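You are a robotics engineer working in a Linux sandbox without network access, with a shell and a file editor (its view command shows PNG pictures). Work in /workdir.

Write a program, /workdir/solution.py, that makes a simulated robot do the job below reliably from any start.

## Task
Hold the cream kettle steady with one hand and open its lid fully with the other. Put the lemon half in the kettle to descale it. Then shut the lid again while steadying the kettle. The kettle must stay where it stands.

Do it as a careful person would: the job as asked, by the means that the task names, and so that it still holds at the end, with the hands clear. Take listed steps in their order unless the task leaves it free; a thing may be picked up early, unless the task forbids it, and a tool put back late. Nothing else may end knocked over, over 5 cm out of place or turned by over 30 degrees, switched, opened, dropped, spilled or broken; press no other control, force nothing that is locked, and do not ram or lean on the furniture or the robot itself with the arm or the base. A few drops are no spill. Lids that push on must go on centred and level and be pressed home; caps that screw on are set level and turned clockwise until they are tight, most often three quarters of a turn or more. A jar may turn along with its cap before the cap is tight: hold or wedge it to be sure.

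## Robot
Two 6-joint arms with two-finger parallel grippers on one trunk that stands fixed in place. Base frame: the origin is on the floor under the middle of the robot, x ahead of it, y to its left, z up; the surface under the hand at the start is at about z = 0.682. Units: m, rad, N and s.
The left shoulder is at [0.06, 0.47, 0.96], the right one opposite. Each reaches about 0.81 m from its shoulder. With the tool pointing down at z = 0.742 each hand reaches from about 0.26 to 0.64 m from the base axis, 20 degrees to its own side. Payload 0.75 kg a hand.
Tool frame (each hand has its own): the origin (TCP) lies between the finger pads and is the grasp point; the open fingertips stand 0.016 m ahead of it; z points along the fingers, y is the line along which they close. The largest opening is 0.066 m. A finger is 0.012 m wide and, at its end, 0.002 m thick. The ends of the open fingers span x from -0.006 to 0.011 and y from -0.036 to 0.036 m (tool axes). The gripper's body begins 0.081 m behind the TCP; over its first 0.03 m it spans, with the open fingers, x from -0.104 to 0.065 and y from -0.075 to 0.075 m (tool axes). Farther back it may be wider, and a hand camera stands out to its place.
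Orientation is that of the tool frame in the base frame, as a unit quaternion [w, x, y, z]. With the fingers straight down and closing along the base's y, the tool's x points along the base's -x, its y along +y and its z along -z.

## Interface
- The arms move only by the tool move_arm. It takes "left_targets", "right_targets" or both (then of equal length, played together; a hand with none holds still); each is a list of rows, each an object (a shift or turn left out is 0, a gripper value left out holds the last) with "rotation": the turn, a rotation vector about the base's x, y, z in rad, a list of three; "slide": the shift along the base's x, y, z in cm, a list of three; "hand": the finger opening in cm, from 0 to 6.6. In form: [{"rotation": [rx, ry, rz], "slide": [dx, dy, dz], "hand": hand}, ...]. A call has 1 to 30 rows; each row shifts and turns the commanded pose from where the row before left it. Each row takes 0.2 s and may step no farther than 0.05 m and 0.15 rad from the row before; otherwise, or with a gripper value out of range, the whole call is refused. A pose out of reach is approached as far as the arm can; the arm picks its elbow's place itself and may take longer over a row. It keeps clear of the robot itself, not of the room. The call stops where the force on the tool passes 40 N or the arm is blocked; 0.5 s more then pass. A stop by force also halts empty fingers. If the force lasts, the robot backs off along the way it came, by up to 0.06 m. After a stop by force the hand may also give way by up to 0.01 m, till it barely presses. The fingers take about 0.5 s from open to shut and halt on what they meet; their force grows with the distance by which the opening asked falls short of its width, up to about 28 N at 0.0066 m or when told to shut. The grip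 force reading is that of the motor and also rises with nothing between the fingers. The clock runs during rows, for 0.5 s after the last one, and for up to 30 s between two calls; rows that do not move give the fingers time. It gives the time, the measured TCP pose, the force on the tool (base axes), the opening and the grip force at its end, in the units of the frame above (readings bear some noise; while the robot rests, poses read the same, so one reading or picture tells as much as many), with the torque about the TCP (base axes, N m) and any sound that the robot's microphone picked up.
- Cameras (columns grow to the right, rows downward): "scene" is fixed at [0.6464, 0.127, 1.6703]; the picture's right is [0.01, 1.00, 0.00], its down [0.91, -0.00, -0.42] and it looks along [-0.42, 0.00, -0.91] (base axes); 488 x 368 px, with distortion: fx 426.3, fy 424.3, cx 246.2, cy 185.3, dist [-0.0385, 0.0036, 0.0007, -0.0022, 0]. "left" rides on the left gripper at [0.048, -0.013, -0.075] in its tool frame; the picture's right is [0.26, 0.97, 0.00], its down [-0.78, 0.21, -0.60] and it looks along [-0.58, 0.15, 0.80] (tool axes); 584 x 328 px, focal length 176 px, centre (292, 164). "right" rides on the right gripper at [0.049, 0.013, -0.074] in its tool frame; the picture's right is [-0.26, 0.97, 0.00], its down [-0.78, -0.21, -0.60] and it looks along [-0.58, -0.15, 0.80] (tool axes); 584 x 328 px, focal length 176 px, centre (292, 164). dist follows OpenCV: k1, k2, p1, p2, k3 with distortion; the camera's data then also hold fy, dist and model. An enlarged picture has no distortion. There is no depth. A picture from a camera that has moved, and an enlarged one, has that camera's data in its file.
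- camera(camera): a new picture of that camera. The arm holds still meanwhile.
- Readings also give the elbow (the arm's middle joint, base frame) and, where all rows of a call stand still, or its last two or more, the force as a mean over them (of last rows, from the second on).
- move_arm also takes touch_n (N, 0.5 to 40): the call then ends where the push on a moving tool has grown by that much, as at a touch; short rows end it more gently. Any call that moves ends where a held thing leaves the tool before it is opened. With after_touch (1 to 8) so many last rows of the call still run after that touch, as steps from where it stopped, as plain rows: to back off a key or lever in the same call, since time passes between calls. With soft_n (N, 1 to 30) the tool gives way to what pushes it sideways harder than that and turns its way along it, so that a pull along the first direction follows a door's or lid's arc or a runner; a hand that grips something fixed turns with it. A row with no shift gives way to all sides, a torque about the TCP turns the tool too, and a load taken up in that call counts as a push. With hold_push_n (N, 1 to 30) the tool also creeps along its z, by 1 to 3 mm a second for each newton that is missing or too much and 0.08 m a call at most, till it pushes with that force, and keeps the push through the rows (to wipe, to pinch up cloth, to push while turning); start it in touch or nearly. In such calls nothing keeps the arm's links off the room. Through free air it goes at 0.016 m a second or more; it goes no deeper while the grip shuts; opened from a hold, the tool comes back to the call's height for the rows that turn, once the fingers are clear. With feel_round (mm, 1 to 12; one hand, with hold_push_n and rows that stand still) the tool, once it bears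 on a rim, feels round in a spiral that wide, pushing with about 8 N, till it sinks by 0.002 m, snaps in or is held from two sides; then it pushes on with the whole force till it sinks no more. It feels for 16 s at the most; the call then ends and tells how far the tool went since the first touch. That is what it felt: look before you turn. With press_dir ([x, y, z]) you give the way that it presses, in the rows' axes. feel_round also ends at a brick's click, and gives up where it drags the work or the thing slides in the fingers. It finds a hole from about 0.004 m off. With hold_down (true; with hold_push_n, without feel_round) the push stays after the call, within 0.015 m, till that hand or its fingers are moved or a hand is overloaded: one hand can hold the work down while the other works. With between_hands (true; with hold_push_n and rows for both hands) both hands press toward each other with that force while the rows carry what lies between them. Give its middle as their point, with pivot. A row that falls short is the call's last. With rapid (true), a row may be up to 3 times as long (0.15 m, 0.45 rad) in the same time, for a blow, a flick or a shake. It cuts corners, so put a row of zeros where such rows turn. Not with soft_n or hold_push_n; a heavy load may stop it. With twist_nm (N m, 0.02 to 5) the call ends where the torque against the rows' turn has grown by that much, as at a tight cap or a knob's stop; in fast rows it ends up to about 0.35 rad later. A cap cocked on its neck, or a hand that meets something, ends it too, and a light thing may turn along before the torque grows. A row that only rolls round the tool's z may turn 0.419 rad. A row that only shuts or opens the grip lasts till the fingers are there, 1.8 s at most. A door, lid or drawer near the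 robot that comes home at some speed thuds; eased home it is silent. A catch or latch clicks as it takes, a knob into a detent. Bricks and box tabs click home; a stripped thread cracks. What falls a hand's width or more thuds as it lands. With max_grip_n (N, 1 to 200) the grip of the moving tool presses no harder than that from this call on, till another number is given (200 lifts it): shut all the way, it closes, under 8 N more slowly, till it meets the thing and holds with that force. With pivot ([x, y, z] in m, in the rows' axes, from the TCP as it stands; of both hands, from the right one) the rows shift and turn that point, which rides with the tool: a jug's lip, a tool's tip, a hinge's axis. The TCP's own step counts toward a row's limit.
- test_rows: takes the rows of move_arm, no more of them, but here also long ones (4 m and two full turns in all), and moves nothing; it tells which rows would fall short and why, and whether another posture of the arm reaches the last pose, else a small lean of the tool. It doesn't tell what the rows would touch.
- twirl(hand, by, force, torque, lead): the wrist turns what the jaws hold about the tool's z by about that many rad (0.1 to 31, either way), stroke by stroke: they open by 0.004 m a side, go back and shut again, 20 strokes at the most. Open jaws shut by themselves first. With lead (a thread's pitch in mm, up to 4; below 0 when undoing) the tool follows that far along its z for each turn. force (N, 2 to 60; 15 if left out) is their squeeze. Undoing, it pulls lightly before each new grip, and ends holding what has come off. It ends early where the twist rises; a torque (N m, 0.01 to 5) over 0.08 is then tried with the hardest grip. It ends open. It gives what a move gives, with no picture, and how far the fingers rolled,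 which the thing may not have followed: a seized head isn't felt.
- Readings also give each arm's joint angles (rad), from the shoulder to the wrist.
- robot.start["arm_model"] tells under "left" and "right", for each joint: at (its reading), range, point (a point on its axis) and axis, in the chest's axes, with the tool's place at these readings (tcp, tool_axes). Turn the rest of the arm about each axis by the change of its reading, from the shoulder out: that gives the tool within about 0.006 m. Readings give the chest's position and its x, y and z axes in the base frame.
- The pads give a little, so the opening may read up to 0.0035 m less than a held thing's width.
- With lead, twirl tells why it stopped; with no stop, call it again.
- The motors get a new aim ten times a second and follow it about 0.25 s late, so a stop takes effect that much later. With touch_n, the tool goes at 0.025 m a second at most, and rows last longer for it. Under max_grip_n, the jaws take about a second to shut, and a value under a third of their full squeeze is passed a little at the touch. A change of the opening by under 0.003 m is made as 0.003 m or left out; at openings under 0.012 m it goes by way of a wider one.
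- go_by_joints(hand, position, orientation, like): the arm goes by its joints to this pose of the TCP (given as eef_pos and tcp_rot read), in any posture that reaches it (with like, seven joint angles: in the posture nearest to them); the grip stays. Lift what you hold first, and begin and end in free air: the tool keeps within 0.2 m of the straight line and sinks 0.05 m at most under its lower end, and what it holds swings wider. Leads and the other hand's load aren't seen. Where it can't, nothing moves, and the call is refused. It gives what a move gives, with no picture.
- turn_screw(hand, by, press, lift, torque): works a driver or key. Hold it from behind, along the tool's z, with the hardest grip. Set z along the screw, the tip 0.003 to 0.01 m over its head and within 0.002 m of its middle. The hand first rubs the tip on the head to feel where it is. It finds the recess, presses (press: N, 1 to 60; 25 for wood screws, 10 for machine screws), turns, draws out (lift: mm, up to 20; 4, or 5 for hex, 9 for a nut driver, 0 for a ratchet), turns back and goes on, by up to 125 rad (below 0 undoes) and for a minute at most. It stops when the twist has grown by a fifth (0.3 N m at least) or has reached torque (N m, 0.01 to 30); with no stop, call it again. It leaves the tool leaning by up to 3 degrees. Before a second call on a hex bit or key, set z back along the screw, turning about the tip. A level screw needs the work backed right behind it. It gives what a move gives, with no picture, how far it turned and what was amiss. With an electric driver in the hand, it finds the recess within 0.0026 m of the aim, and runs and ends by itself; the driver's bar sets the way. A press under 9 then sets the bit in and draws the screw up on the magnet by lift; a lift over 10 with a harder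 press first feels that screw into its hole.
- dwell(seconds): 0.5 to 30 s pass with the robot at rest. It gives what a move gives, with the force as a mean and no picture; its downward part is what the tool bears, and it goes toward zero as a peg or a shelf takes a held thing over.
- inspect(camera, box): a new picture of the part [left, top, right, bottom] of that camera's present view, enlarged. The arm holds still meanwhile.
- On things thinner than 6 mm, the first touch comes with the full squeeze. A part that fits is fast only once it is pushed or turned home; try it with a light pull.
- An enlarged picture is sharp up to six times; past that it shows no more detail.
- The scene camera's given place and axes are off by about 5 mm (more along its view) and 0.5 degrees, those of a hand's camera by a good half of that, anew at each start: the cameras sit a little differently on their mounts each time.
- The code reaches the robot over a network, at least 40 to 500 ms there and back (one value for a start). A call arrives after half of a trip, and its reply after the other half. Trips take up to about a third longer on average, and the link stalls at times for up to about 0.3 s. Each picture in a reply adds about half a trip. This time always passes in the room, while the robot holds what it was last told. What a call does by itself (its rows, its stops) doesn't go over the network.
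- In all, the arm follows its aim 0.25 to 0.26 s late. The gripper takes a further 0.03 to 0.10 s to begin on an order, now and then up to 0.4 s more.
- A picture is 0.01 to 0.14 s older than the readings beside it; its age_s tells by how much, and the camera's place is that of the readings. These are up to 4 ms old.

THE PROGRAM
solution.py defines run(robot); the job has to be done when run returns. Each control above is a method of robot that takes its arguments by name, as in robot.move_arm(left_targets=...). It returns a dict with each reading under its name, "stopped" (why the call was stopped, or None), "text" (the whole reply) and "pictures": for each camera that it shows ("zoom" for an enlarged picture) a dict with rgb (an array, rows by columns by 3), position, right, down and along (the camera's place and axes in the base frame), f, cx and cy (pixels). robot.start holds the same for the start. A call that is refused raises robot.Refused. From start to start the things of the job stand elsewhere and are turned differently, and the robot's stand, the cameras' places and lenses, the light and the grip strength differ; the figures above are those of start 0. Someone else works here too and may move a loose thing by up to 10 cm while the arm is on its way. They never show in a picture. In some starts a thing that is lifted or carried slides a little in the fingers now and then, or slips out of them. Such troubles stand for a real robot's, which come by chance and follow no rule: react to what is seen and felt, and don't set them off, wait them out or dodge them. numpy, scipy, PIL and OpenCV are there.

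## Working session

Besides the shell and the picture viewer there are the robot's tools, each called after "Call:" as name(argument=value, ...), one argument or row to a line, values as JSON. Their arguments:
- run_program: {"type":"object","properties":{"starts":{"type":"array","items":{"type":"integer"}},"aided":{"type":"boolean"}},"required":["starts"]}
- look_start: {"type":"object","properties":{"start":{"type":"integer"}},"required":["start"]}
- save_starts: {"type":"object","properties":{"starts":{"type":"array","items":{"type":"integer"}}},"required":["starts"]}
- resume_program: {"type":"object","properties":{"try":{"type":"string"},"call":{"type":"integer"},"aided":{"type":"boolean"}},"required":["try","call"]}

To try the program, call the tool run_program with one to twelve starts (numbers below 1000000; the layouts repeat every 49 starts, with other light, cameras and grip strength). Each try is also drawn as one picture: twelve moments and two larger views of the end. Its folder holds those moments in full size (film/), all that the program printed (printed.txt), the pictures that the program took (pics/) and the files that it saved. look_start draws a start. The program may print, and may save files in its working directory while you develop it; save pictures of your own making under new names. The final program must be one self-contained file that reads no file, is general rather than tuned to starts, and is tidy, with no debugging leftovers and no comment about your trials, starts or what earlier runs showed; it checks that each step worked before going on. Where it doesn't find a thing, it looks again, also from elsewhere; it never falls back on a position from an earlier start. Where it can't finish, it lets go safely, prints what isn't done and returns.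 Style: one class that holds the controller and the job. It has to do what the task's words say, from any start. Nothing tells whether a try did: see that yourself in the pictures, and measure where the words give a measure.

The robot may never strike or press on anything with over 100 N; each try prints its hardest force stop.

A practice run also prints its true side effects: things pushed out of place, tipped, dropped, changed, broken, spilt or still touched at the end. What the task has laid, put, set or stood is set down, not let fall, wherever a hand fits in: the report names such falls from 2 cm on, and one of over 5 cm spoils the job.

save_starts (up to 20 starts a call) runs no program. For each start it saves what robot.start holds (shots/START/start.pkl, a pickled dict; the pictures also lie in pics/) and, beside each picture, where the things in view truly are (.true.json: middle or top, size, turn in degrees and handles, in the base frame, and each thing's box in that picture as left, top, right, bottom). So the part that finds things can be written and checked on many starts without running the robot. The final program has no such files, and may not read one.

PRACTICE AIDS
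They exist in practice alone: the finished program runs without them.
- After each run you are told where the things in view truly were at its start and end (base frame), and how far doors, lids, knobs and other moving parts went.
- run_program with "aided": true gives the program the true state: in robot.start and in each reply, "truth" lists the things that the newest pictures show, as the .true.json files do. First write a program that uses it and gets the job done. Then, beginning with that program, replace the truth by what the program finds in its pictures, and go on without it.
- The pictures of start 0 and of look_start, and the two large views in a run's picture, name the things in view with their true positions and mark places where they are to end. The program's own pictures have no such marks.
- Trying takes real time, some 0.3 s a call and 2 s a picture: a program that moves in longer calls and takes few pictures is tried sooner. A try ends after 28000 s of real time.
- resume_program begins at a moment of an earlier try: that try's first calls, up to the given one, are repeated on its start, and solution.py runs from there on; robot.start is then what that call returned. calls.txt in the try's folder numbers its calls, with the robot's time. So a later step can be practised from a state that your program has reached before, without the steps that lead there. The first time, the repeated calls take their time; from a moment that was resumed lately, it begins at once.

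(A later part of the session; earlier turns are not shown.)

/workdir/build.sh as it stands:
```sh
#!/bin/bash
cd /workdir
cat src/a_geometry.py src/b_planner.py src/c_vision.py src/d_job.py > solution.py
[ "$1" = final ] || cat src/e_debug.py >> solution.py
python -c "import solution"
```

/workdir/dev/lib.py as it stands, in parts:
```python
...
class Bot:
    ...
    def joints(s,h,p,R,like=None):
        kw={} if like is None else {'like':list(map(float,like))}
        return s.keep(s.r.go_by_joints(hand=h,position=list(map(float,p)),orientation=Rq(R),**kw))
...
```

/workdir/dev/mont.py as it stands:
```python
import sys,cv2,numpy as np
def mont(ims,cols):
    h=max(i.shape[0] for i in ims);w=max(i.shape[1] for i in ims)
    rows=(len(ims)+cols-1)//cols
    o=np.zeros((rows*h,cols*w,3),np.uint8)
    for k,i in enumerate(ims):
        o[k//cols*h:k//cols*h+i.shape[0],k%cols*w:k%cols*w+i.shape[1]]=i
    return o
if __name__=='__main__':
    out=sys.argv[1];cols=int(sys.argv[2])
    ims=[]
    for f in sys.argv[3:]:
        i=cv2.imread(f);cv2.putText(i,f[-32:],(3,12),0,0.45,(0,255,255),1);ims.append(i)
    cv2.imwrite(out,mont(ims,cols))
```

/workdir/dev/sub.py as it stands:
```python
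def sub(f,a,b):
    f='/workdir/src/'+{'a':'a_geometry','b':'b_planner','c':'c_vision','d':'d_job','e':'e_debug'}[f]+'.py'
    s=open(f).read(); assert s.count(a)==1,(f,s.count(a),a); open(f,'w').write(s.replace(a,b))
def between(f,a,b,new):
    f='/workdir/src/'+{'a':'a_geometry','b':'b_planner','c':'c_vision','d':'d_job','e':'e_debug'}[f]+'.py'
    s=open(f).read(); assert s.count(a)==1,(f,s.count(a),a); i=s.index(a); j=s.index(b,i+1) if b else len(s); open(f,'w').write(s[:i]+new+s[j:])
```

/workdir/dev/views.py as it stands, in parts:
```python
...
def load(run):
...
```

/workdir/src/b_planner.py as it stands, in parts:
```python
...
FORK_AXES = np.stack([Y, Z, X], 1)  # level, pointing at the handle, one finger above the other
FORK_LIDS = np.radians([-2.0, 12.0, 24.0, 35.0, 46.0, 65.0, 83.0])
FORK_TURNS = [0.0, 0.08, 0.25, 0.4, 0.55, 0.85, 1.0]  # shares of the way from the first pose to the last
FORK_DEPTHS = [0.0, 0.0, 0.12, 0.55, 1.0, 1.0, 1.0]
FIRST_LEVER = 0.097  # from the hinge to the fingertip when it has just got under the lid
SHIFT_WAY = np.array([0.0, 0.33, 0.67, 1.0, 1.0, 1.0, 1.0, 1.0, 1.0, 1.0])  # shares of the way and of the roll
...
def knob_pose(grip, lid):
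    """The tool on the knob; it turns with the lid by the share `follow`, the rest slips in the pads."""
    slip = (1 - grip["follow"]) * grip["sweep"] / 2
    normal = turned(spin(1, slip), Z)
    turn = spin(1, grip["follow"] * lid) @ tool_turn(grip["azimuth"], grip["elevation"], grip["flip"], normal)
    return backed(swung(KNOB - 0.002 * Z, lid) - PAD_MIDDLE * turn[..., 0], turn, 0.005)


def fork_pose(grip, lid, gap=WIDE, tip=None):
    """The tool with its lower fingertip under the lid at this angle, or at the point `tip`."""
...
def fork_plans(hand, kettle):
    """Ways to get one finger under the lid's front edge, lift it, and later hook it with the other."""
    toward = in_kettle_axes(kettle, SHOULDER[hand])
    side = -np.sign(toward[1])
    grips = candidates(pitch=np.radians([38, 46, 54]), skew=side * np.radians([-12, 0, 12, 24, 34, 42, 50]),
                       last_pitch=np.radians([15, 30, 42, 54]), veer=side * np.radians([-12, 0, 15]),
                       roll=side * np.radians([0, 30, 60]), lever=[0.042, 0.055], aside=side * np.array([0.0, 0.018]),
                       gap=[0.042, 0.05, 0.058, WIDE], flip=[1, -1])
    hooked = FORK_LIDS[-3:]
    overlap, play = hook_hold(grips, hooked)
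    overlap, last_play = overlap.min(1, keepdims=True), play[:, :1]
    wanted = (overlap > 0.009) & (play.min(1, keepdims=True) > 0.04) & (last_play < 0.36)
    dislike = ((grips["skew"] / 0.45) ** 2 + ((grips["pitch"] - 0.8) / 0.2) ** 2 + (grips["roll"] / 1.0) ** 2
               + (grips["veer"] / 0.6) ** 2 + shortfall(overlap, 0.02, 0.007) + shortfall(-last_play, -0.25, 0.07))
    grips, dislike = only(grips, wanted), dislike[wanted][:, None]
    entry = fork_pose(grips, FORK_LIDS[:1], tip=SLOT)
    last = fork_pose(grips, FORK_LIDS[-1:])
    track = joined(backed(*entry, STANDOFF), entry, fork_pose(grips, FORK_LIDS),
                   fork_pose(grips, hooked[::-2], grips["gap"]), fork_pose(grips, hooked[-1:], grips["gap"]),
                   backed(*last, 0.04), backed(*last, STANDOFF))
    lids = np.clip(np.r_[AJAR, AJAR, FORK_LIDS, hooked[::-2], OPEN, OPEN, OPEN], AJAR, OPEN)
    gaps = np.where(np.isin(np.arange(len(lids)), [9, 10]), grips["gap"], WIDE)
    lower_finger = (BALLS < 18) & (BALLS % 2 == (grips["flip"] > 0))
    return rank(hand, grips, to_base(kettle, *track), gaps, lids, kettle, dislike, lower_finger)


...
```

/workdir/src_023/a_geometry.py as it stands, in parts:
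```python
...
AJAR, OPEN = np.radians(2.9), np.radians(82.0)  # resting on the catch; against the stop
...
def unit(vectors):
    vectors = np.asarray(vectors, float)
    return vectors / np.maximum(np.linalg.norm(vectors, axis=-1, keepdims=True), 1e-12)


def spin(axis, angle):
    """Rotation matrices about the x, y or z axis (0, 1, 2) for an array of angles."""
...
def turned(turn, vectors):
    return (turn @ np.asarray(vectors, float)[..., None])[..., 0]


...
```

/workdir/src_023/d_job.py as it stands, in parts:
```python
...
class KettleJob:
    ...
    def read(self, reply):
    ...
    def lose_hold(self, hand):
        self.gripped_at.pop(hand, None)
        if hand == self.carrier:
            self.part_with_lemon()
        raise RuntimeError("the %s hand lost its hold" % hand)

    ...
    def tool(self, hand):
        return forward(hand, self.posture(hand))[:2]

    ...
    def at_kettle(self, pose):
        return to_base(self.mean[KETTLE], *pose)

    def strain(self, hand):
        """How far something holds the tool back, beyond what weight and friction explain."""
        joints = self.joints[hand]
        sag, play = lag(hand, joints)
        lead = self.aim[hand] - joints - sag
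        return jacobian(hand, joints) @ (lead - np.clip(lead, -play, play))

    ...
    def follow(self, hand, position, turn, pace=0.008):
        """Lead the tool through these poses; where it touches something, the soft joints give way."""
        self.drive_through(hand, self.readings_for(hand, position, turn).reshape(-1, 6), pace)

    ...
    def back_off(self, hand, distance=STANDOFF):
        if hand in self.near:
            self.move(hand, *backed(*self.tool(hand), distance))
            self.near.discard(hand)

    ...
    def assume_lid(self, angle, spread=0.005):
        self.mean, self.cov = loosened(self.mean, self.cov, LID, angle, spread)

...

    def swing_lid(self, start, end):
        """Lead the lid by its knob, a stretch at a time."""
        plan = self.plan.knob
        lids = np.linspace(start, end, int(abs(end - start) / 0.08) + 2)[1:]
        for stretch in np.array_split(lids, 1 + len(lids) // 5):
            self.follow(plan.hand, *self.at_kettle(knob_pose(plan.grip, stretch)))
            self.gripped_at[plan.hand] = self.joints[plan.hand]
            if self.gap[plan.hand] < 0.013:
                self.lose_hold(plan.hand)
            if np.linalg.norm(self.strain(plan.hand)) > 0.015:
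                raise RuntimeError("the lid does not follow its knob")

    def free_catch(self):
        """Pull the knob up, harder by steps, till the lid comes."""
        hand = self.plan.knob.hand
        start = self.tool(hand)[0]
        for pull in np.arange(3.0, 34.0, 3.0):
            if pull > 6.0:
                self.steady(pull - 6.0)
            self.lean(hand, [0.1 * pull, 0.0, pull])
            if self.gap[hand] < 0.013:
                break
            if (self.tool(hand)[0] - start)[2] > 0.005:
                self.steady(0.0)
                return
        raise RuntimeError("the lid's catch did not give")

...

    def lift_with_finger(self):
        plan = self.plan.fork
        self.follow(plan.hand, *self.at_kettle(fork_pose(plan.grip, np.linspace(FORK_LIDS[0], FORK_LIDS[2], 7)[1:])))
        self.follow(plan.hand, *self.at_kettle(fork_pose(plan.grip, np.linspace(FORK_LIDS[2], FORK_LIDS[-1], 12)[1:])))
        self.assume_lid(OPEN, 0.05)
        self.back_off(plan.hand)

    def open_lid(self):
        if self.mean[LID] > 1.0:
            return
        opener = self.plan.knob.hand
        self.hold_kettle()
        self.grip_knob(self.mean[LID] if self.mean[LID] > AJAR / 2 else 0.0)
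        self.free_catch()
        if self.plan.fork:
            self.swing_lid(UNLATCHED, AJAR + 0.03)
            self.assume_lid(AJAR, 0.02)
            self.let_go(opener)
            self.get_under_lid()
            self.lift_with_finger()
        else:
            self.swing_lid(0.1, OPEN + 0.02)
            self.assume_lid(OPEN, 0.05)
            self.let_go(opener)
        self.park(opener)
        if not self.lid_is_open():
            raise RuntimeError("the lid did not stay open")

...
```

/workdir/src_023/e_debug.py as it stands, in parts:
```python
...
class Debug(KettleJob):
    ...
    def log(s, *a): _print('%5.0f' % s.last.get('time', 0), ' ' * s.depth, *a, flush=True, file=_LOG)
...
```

View /tmp/a.png

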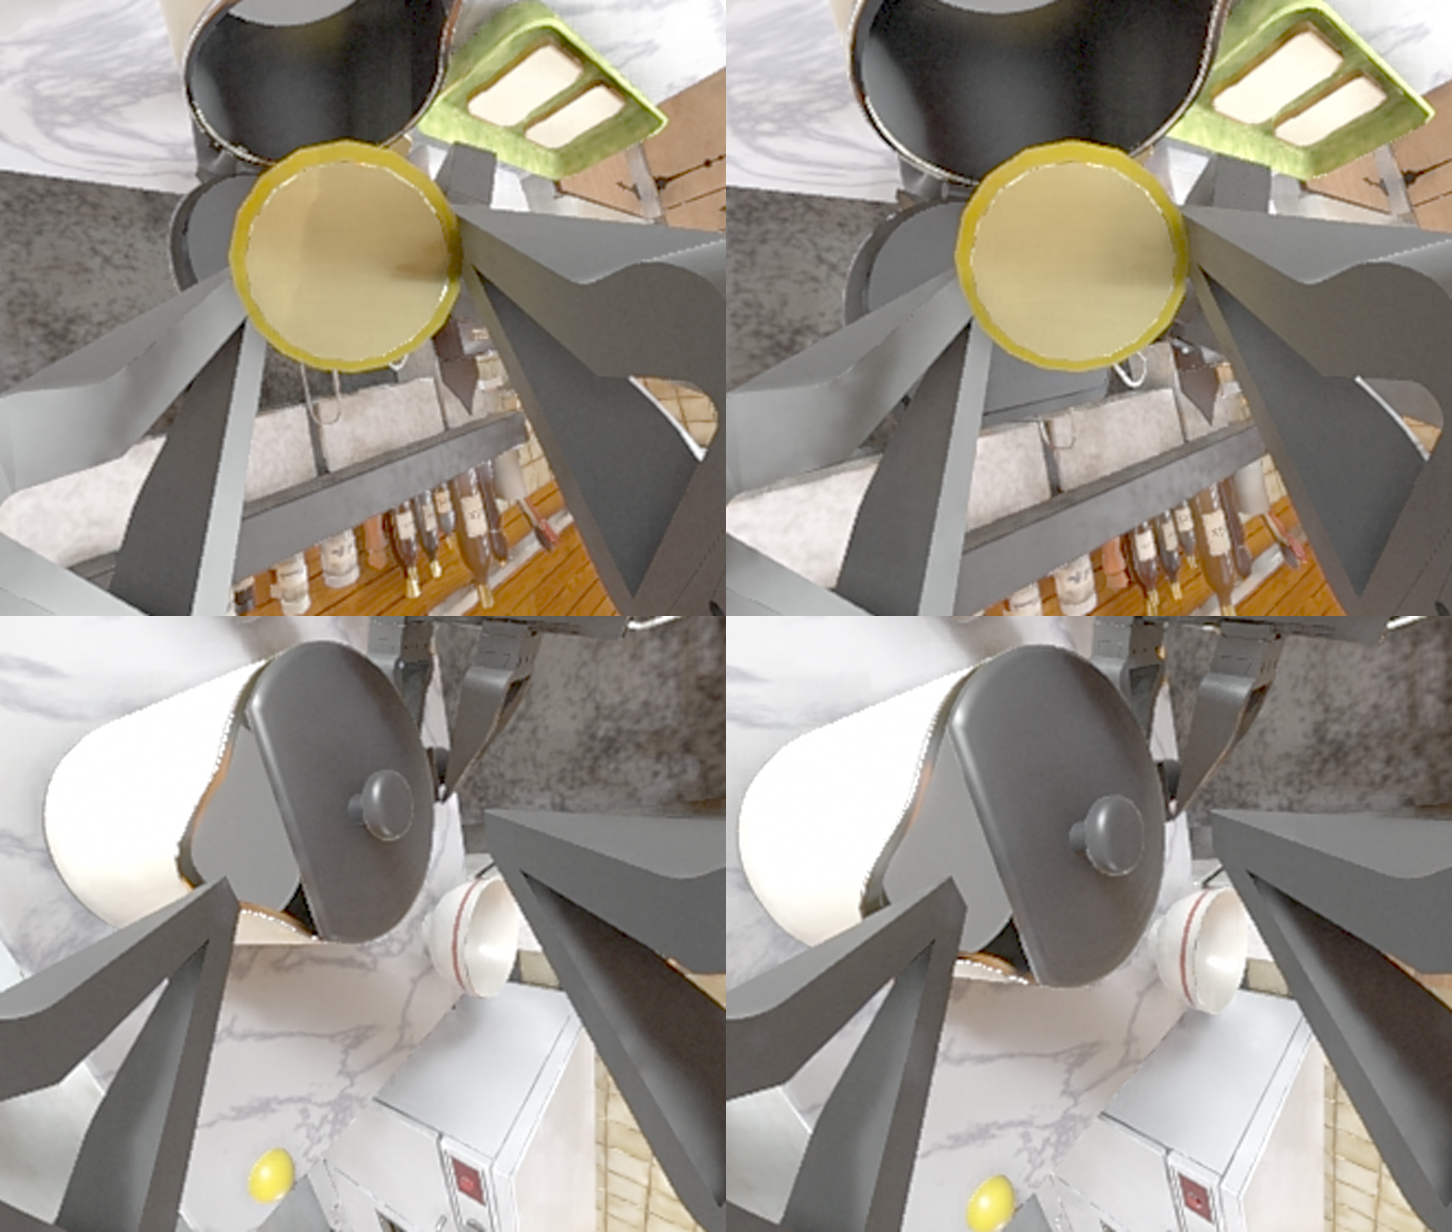

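```bash
cd /workdir && python - <<'E'
import cv2,numpy as np,sys,pickle
sys.path.insert(0,'dev')
from mont import mont
ims=[]
for s in (1,19):
  V=pickle.load(open('runs/023_start%d/views.pkl'%s,'rb'))
  import re
  L=open('runs/023_start%d/log.txt'%s).read()
  ns=[int(x) for x in re.findall(r'see (\d+)',L.split('> lower_with_fingers')[1])[:2]]
  for v in V:
    if v['n'] in ns:
        i=cv2.imdecode(v['picture']['rgb'],1)[:,:,::-1]
        i=(255*(i/255.)**.45).astype(np.uint8)
        ims.append(cv2.resize(i[20:300,130:460],None,fx=2.2,fy=2.2,interpolation=cv2.INTER_CUBIC))
cv2.imwrite('/tmp/a.png',mont(ims,2))
E
```

```text
(no output)
```

View /tmp/a.png

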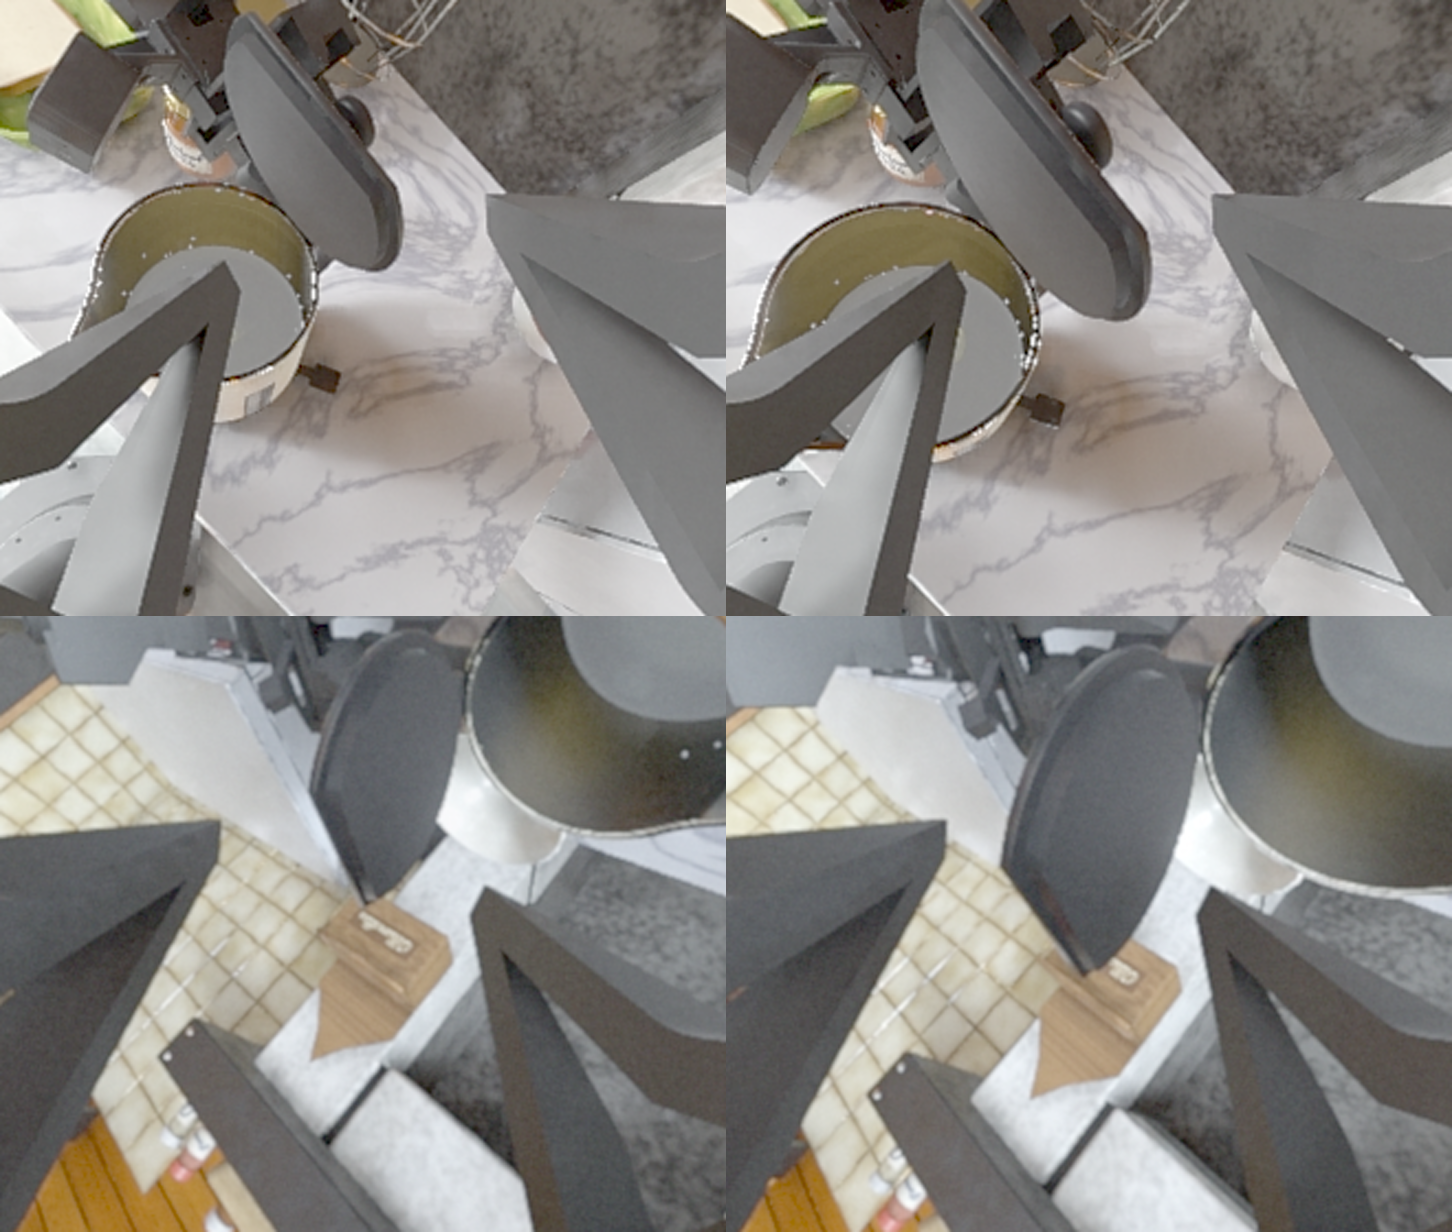

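```bash
cd /workdir && for s in 7 0 12; do echo == $s; awk '/> hold_kettle/{f=1} /after open_lid/{f=0; exit} f' runs/023_start$s/log.txt | grep -vE " see | move " | cut -c1-170; done
```

```text
== 7
    9   > hold_kettle
    9    plan right 1.3 {'at': 22.0, 'azimuth': 90.0, 'elevation': 24.0, 'flip': 1.0, 'roll': 0.0, 'shy': -0.003}
   16    gap r 0.044 -> 0.0439 0.1
   28    gap r 0.0 -> 0.0198 32.9
   30    lean r [-1.5  0.  -5. ] moved [-0.3 -0.1 -0.4] F13 gap 0.0198
   30   TRUE after hold_kettle K [0.371, 0.121] 173.0 tilt 0 lid -0.0 L [0.343, -0.124, 0.695] tilt 0
   30   > grip_knob
   30    knob {'azimuth': 0.0, 'elevation': 1.13, 'follow': 0.6, 'flip': 1.0, 'sweep': 1.43}
   31    gap l 0.048 -> 0.048 0.1
   38    gap l 0.0 -> 0.0211 32.9
   38   TRUE after grip_knob K [0.372, 0.121] 173.0 tilt 0 lid -0.0 L [0.343, -0.124, 0.695] tilt 0
   38   > free_catch
   39    lean l [0.3 0.  3. ] moved [-0.1 -0.1  0.5] F17 gap 0.0211
   40    lean l [0.6 0.  6. ] moved [0.5 1.  1. ] F26 gap 0.0211
   41    lean r [-2.4  0.  -7.4] moved [-0.7 -0.1 -1.1] F18 gap 0.0198
   42    lean l [0.9 0.  9. ] moved [0.5 2.3 2.7] F20 gap 0.0211
   43    lean r [-3.3  0.  -9.8] moved [-4.8  2.1 -2.2] F23 gap 0.0198
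   44    lean l [ 1.2  0.  12. ] moved [-1.7  5.  13.9] F17 gap 0.0211
   45    lean r [-1.5  0.  -5. ] moved [-7.   2.9 -2.9] F15 gap 0.0196
   45   TRUE after free_catch K [0.378, 0.115] 172.0 tilt 0 lid 11.4 L [0.343, -0.124, 0.695] tilt 0
   50   follow l err [0.4 5.7 5.5] F22 strain [ 1.  -1.4 -1.9]
   50   TRUE  K [0.376, 0.117] 173.0 tilt 2 lid 28.6 L [0.343, -0.124, 0.695] tilt 0
   53   follow l err [1.1 5.5 4.8] F22 strain [ 0.9 -2.9 -2.1]
   53   TRUE  K [0.376, 0.119] 174.0 tilt 2 lid 45.7 L [0.343, -0.124, 0.695] tilt 0
   56   follow l err [0.8 5.6 5.1] F22 strain [ 0.2 -3.6 -0.8]
   56   TRUE  K [0.376, 0.12] 175.0 tilt 3 lid 63.3 L [0.343, -0.124, 0.695] tilt 0
   59   follow l err [1.6 8.5 5.5] F14 strain [ 0.2 -5.5 -4.9]
   59   TRUE  K [0.376, 0.12] 175.0 tilt 3 lid 81.1 L [0.343, -0.124, 0.695] tilt 0
   61   gap l 0.044 -> 0.0438 0.0
== 0
    8   > hold_kettle
    8    plan right 0.9 {'at': 16.0, 'azimuth': 52.5, 'elevation': 24.0, 'flip': 1.0, 'roll': 0.0, 'shy': -0.003}
   18    gap r 0.044 -> 0.0439 0.1
   29    gap r 0.0 -> 0.0216 28.2
   31    lean r [-1.5  0.  -5. ] moved [ 0.4 -0.7 -0.9] F13 gap 0.0216
   31   TRUE after hold_kettle K [0.421, 0.137] -147.0 tilt 0 lid -0.0 L [0.467, -0.033, 0.695] tilt 0
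   31   > grip_knob
   31    knob {'azimuth': 4.19, 'elevation': 0.96, 'follow': 1.0, 'flip': 1.0, 'sweep': 1.43}
   32    gap l 0.048 -> 0.0481 0.0
   40    gap l 0.0 -> 0.0228 28.0
   40   TRUE after grip_knob K [0.422, 0.136] -147.0 tilt 0 lid -0.0 L [0.467, -0.033, 0.695] tilt 0
   40   > free_catch
   41    lean l [0.3 0.  3. ] moved [-0.5  0.3  0.5] F10 gap 0.0228
   42    lean l [0.6 0.  6. ] moved [-0.5  0.3  0.5] F19 gap 0.0228
   43    lean r [-2.4  0.  -7.4] moved [ 0.1  0.7 -1.9] F19 gap 0.0212
   44    lean l [0.9 0.  9. ] moved [ 3.4  4.3 11.4] F16 gap 0.0228
   45    lean r [-1.5  0.  -5. ] moved [-0.2  0.8 -1.9] F14 gap 0.0212
   45   TRUE after free_catch K [0.423, 0.135] -149.0 tilt 1 lid 7.7 L [0.467, -0.033, 0.695] tilt 0
   51   follow l err [4.3 1.6 2.9] F19 strain [-1.1 -0.5 -0.2]
   51   TRUE  K [0.422, 0.136] -147.0 tilt 0 lid 30.9 L [0.467, -0.033, 0.695] tilt 0
   56   follow l err [5.1 1.5 0.6] F16 strain [-2.  -1.4 -1. ]
   56   TRUE  K [0.422, 0.136] -147.0 tilt 0 lid 47.8 L [0.467, -0.033, 0.695] tilt 0
   60   follow l err [ 2.9  0.9 -1.5] F6 strain [-1.  -0.5  0.1]
   60   TRUE  K [0.422, 0.136] -147.0 tilt 0 lid 64.2 L [0.467, -0.033, 0.695] tilt 0
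   64   follow l err [ 3.2  0.2 -2.7] F5 strain [-1.2  0.1  2.3]
   64   TRUE  K [0.422, 0.136] -147.0 tilt 0 lid 81.8 L [0.467, -0.033, 0.695] tilt 0
   66   gap l 0.044 -> 0.0437 0.1
== 12
   10   > hold_kettle
   10    plan right 0.9 {'at': 16.0, 'azimuth': 75.0, 'elevation': 12.0, 'flip': 1.0, 'roll': 0.0, 'shy': -0.003}
   17    gap r 0.044 -> 0.0439 0.0
   29    gap r 0.0 -> 0.0228 33.1
   31    lean r [-1.5  0.  -5. ] moved [ 0.6  0.2 -1.4] F13 gap 0.0228
   31   TRUE after hold_kettle K [0.507, 0.018] 178.0 tilt 0 lid -0.0 L [0.533, -0.156, 0.695] tilt 0
   31   > grip_knob
   31    knob {'azimuth': 5.03, 'elevation': 0.52, 'follow': 1.0, 'flip': 1.0, 'sweep': 1.43}
   33    gap l 0.048 -> 0.0479 0.1
   45    gap l 0.0 -> 0.0224 32.7
   45   TRUE after grip_knob K [0.507, 0.018] 178.0 tilt 0 lid -0.0 L [0.533, -0.156, 0.695] tilt 0
   45   > free_catch
   47    lean l [0.3 0.  3. ] moved [-0.  -0.6 -0.1] F15 gap 0.0224
   48    lean l [0.6 0.  6. ] moved [ 0.  -0.8 -0.5] F18 gap 0.0224
   50    lean r [-2.4  0.  -7.4] moved [ 0.4  0.5 -2.1] F17 gap 0.0221
   51    lean l [0.9 0.  9. ] moved [ 1.1  4.8 10.2] F17 gap 0.0211
   52    lean r [-1.5  0.  -5. ] moved [-1.6  2.1 -3.6] F14 gap 0.0221
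   52   TRUE after free_catch K [0.509, 0.015] 177.0 tilt 0 lid 9.6 L [0.533, -0.156, 0.695] tilt 0
   59   follow l err [5.3 7.8 6. ] F19 strain [-2.2 -4.2 -2.1]
   59   TRUE  K [0.509, 0.015] 177.0 tilt 0 lid 36.5 L [0.533, -0.156, 0.695] tilt 0
   63   follow l err [6.7 8.7 2.4] F23 strain [-4.4 -5.8 -1. ]
   63   TRUE  K [0.509, 0.015] 177.0 tilt 0 lid 54.4 L [0.533, -0.156, 0.695] tilt 0
   67   follow l err [ 7.6  9.  -0.2] F11 strain [-4.7 -5.9  0.1]
   67   TRUE  K [0.509, 0.015] 177.0 tilt 0 lid 72.8 L [0.533, -0.156, 0.695] tilt 0
   70   follow l err [3.2 5.  0.9] F10 strain [-0.5 -2.2 -0.9]
   70   TRUE  K [0.507, 0.018] 179.0 tilt 2 lid 82.0 L [0.533, -0.156, 0.695] tilt 0
   72   gap l 0.044 -> 0.0445 0.1
```

```bash
cd /workdir && cat dev/sub.py && python - <<'E'
import sys; sys.path.insert(0,'dev')
from sub import *
sub('b','''FORK_LIDS = np.radians([-2.0, 12.0, 24.0, 35.0, 46.0, 65.0, 83.0])
FORK_TURNS = [0.0, 0.08, 0.25, 0.4, 0.55, 0.85, 1.0]  # shares of the way from the first pose to the last
FORK_DEPTHS = [0.0, 0.0, 0.12, 0.55, 1.0, 1.0, 1.0]
''','''FORK_LIDS = np.radians([-2.0, 0.0, 12.0, 24.0, 35.0, 46.0, 65.0, 83.0])
FORK_TURNS = [0.0, 0.0, 0.08, 0.25, 0.4, 0.55, 0.85, 1.0]  # shares of the way from the first pose to the last
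FORK_DEPTHS = [0.0, 0.16, 0.2, 0.28, 0.55, 1.0, 1.0, 1.0]
''')
sub('b','''np.isin(np.arange(len(lids)), [9, 10])''','''np.isin(np.arange(len(lids)) - len(FORK_LIDS), [2, 3])''')
between('d','    def swing_lid(self, start, end):','    def free_catch(self):','''    def swing_lid(self, start, end):
        """Lead the lid by its knob a stretch at a time, giving way where the hinge holds the hand off its arc."""
        hand = self.plan.knob.hand
        lids = np.linspace(start, end, int(abs(end - start) / 0.08) + 2)
        positions, turns = self.at_kettle(knob_pose(self.plan.knob.grip, lids))
        for first in range(1, len(lids), 4):
            off, along = self.tool(hand)[0] - positions[first - 1], unit(positions[first] - positions[first - 1])
            positions = positions + off - along * (off @ along)
            self.follow(hand, positions[first:first + 4], turns[first:first + 4])
            self.gripped_at[hand] = self.joints[hand]
            if self.gap[hand] < 0.013:
                self.lose_hold(hand)
            if np.linalg.norm(self.strain(hand)) > 0.015:
                raise RuntimeError("the lid does not follow its knob")

''')
between('d','    def lift_with_finger(self):','    def open_lid(self):','''    def lift_with_finger(self):
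        """Lift the lid a stretch at a time; a fingertip that sticks to it is not forced on toward the hinge."""
        hand, grip = self.plan.fork.hand, dict(self.plan.fork.grip)
        for start, end in zip(FORK_LIDS, FORK_LIDS[1:]):
            self.follow(hand, *self.at_kettle(fork_pose(grip, np.linspace(start, end, 4)[1:])))
            toward_hinge = turned(spin(2, self.mean[2]) @ spin(1, end), X)
            if end > 0.0 and self.strain(hand) @ toward_hinge > 0.006:
                grip["lever"] = FIRST_LEVER
        self.assume_lid(OPEN, 0.05)
        self.back_off(hand)

''')
E
sed -n '/def lower_with_fingers/,/def press_home/p' src/d_job.py; cat dev/plans.py
```

```text
def sub(f,a,b):
    f='/workdir/src/'+{'a':'a_geometry','b':'b_planner','c':'c_vision','d':'d_job','e':'e_debug'}[f]+'.py'
    s=open(f).read(); assert s.count(a)==1,(f,s.count(a),a); open(f,'w').write(s.replace(a,b))
def between(f,a,b,new):
    f='/workdir/src/'+{'a':'a_geometry','b':'b_planner','c':'c_vision','d':'d_job','e':'e_debug'}[f]+'.py'
    s=open(f).read(); assert s.count(a)==1,(f,s.count(a),a); i=s.index(a); j=s.index(b,i+1) if b else len(s); open(f,'w').write(s[:i]+new+s[j:])
    def lower_with_fingers(self):
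        """Hook the open lid with the upper finger, then let it ride down on the lower one."""
        plan = self.plan.fork
        hand, gap = plan.hand, plan.grip["gap"]
        standoff = SimpleNamespace(hand=hand, joints=plan.joints[::-1])
        self.approach_kettle(standoff, backed(*fork_pose(plan.grip, OPEN, gap), 0.003), WIDE, (0.045, 0.0))
        self.set_gap(hand, gap)
        self.follow(hand, *self.at_kettle(fork_pose(plan.grip, np.linspace(OPEN, FORK_LIDS[-3], 8)[1:], gap)))
        self.set_gap(hand, WIDE)
        self.follow(hand, *self.at_kettle(fork_pose(plan.grip, np.linspace(FORK_LIDS[-3], FORK_LIDS[0], 12)[1:])))
        self.follow(hand, *self.at_kettle(backed(*fork_pose(plan.grip, FORK_LIDS[0], tip=SLOT), 0.01)), 0.004)
        self.assume_lid(AJAR, 0.02)
        self.back_off(hand)
        if self.lid_is_open():
            raise RuntimeError("the finger did not hook the lid")

    def press_home(self):
from off import *
def g(p):
    if p is None: return '-'
    d=np.linalg.norm(forward(p.hand,p.joints)[3]-SHOULDER[p.hand],axis=1).max()
    return p.hand[0].upper()+'%.1f['%p.cost+','.join(f'{np.degrees(v):.0f}' if k in('azimuth','elevation','pitch','skew','last_pitch','veer','roll') else f'{v*1000:.0f}' if k in('lever','aside','gap','height','ahead','shy') else f'{v:g}' for k,v in p.grip.items() if k!='sweep')+']%.0f'%(d*1000)
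L=sorted(range(49),key=lambda s:layout(s)[0][2]) if len(sys.argv)<2 else map(int,sys.argv[1:])
for s in L:
    k,l=layout(s);t=time.time();P=plan_lid(k);t=time.time()-t;o=f'{s} {np.degrees(k[2]):.0f} '
    if P: o+=f'{P.cost:.1f} H {g(P.hold)} K {g(P.knob)} F {g(P.fork)}'
    print(o.replace('inf','-'),flush=True)
```

```bash
cd /workdir && ./build.sh && cd dev && time python plans.py 2>&1 | cut -c1-150
```

```text
21 -163 1.4 H R1.4[16,30,12,1,0,-3]499 K L0.1[0,55,0,-1]501 F -
18 -155 1.2 H R1.1[16,22,12,1,0,-3]473 K L0.1[0,38,0,1]517 F -
22 -154 1.0 H R1.0[16,60,24,1,0,-3]477 K L0.1[0,65,0.2,-1]497 F -
0 -147 1.0 H R0.9[16,53,24,1,0,-3]469 K L0.1[216,46,1,-1]510 F -
15 -124 1.0 H R0.9[16,22,12,1,0,-3]412 K L0.1[228,46,1,1]514 F -
37 -97 2.1 H R1.5[16,345,12,1,0,-3]506 K L0.6[264,22,1,1]492 F -
40 -97 1.6 H R0.9[16,352,12,1,0,-3]415 K L0.7[264,22,1,1]519 F -
19 -95 10.3 H R0.9[16,0,12,1,0,-3]419 K L0.4[204,38,0,1]518 F L5.1[38,12,42,15,30,55,0,50,-1]550
29 -93 6.7 H R0.9[16,338,12,1,0,-3]419 K L5.8[252,17,1,1]567 F -
34 -90 2.9 H R2.2[16,330,12,1,0,-3]526 K L0.6[252,22,1,1]470 F -
6 -89 2.7 H R2.0[16,330,12,1,0,-3]519 K L0.6[252,22,1,1]463 F -
26 -88 1.6 H R0.9[16,338,12,1,0,-3]433 K L0.7[252,22,1,1]516 F -
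9 -77 10.0 H R3.8[16,308,12,1,0,-3]541 K L0.1[192,55,0,1]497 F L2.1[38,12,42,0,0,55,18,50,1]518
42 -76 5.1 H R1.4[19,330,24,1,0,-3]510 K L3.7[252,17,1,1]550 F -
31 -67 6.8 H R1.0[16,315,24,1,0,-3]478 K L0.0[192,78,0,1]503 F L1.8[38,-12,42,0,0,55,18,50,-1]488
4 -53 7.8 H R2.0[16,278,12,1,0,-3]521 K L0.0[192,78,0,1]454 F L1.8[38,-12,42,0,0,55,18,50,-1]421
27 -48 13.2 H R7.4[16,285,12,1,0,6]553 K L0.0[192,78,0,1]487 F L1.8[38,-12,42,0,0,55,18,50,-1]455
28 -44 7.3 H R0.9[16,292,24,1,0,-3]469 K L0.0[180,65,0,1]461 F L2.4[38,12,42,-0,-0,55,-18,50,1]477
47 -39 9.2 H R2.5[6,285,12,1,0,-3]533 K L0.0[180,78,0,1]506 F L2.7[38,-24,42,-0,-0,55,-18,50,1]460
17 -29 8.7 H R2.9[19,262,12,1,0,-3]531 K L0.0[168,78,0,1]508 F L1.8[38,12,42,-0,-0,55,-18,50,1]479
2 -18 
25 -13 26.7 H L5.7[10,105,24,-1,0,6]544 K R6.0[264,22,0,1]557 F R10.9[38,42,30,0,60,55,0,50,-1]569
44 -10 8.5 H R5.9[10,255,12,-1,0,6]537 K L2.7[108,17,1,1]537 F -
20 -5 18.8 H L2.4[8,90,24,-1,0,-3]517 K R3.7[264,22,0,1]548 F R8.6[38,34,15,0,60,55,0,58,-1]563
14 -4 2.9 H R2.0[19,262,12,1,0,-3]514 K L0.9[96,22,1,1]526 F -
35 -4 42.8 H L15.5[10,105,24,-1,0,6]584 K R8.4[252,22,0,1]576 F R14.8[38,34,15,0,60,55,0,58,1]580
33 -2 11.8 H R4.6[10,255,12,-1,0,6]521 K L0.1[120,55,0,1]513 F L3.0[38,-12,42,-15,-0,55,-18,50,1]525
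11 1 10.2 H R8.5[10,255,12,-1,0,6]562 K L1.6[96,22,1,1]539 F -
1 3 11.3 H L2.3[8,90,24,-1,0,-3]510 K R0.7[264,30,0,1]526 F R4.3[38,24,30,0,30,55,0,58,1]534
39 5 12.3 H L1.2[6,75,12,1,0,-3]475 K R1.4[264,30,0,1]540 F R5.7[38,24,15,15,60,55,0,58,1]540
13 7 10.3 H L2.1[8,82,36,-1,0,-3]530 K R0.2[204,38,0,1]503 F R3.9[38,12,42,15,30,55,0,50,-1]529
32 15 14.9 H L1.3[6,75,12,1,0,-3]489 K R1.6[204,38,0,1]543 F R8.0[38,24,30,0,30,55,0,58,1]555
3 16 22.5 H L2.5[8,90,24,-1,0,-3]520 K R3.9[240,30,0,1]562 F R12.1[46,34,15,15,60,55,0,50,-1]576
8 22 9.6 H L0.9[8,45,48,1,0,-3]490 K R0.3[192,38,0,1]520 F R4.4[38,0,30,15,30,55,0,58,1]534
45 22 10.2 H L1.2[6,75,12,1,0,-3]473 K R0.1[192,46,0,1]518 F R4.9[46,12,42,15,30,55,0,50,1]538
46 25 7.1 H R6.8[10,255,12,-1,0,6]549 K L0.2[132,46,0.8,1]512 F -
23 75 12.8 H L0.9[10,0,48,1,0,-3]389 K R0.5[192,38,0,1]526 F R7.4[46,-12,15,-15,-60,55,-0,58,1]540
16 80 20.0 H L1.0[16,15,36,1,0,-3]486 K R3.1[132,30,0,1]543 F R11.9[46,-34,15,-0,-60,55,-0,58,1]555
5 84 9.8 H L1.0[16,0,36,1,0,-3]478 K R0.1[168,46,0,1]512 F R4.7[38,-12,42,-15,-0,55,-18,50,1]545
30 97 9.5 H L1.0[16,352,36,1,0,-3]300 K R0.1[168,46,0,1]507 F R4.5[38,-12,42,-15,-0,55,-18,50,1]541
10 98 10.8 H L1.0[16,352,36,1,0,-3]307 K R0.4[168,38,0,1]526 F R5.4[38,-0,30,-15,-30,55,-0,58,-1]540
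43 98 14.1 H L1.0[16,0,36,1,0,-3]414 K R1.9[108,30,0,1]544 F R7.3[38,-12,30,-15,-30,55,-0,58,-1]560
38 101 16.8 H L1.0[16,352,36,1,0,-3]395 K R2.9[108,30,0,1]556 F R8.9[38,-12,30,-15,-30,55,-0,58,-1]573
41 106 8.0 H L0.9[16,82,12,1,0,-3]423 K R0.2[144,46,0,1]519 F R2.9[38,-12,42,-15,-30,55,-0,50,-1]526
48 139 10.1 H R9.8[8,90,12,1,0,6]567 K L0.2[0,78,0.2,-1]522 F -
36 152 5.2 H R4.7[6,75,12,1,0,-3]553 K L0.1[276,38,1,-1]517 F -
7 173 1.2 H R1.2[22,90,24,1,0,-3]474 K L0.0[0,78,0.4,-1]513 F -
24 173 1.0 H R1.0[22,90,24,1,0,-3]445 K L0.0[0,65,0.4,1]487 F -
12 178 1.6 H R0.9[16,75,12,1,0,-3]439 K L0.6[288,30,1,1]529 F -
real	1m45.390s
user	1m42.293s
sys	0m3.252s
```

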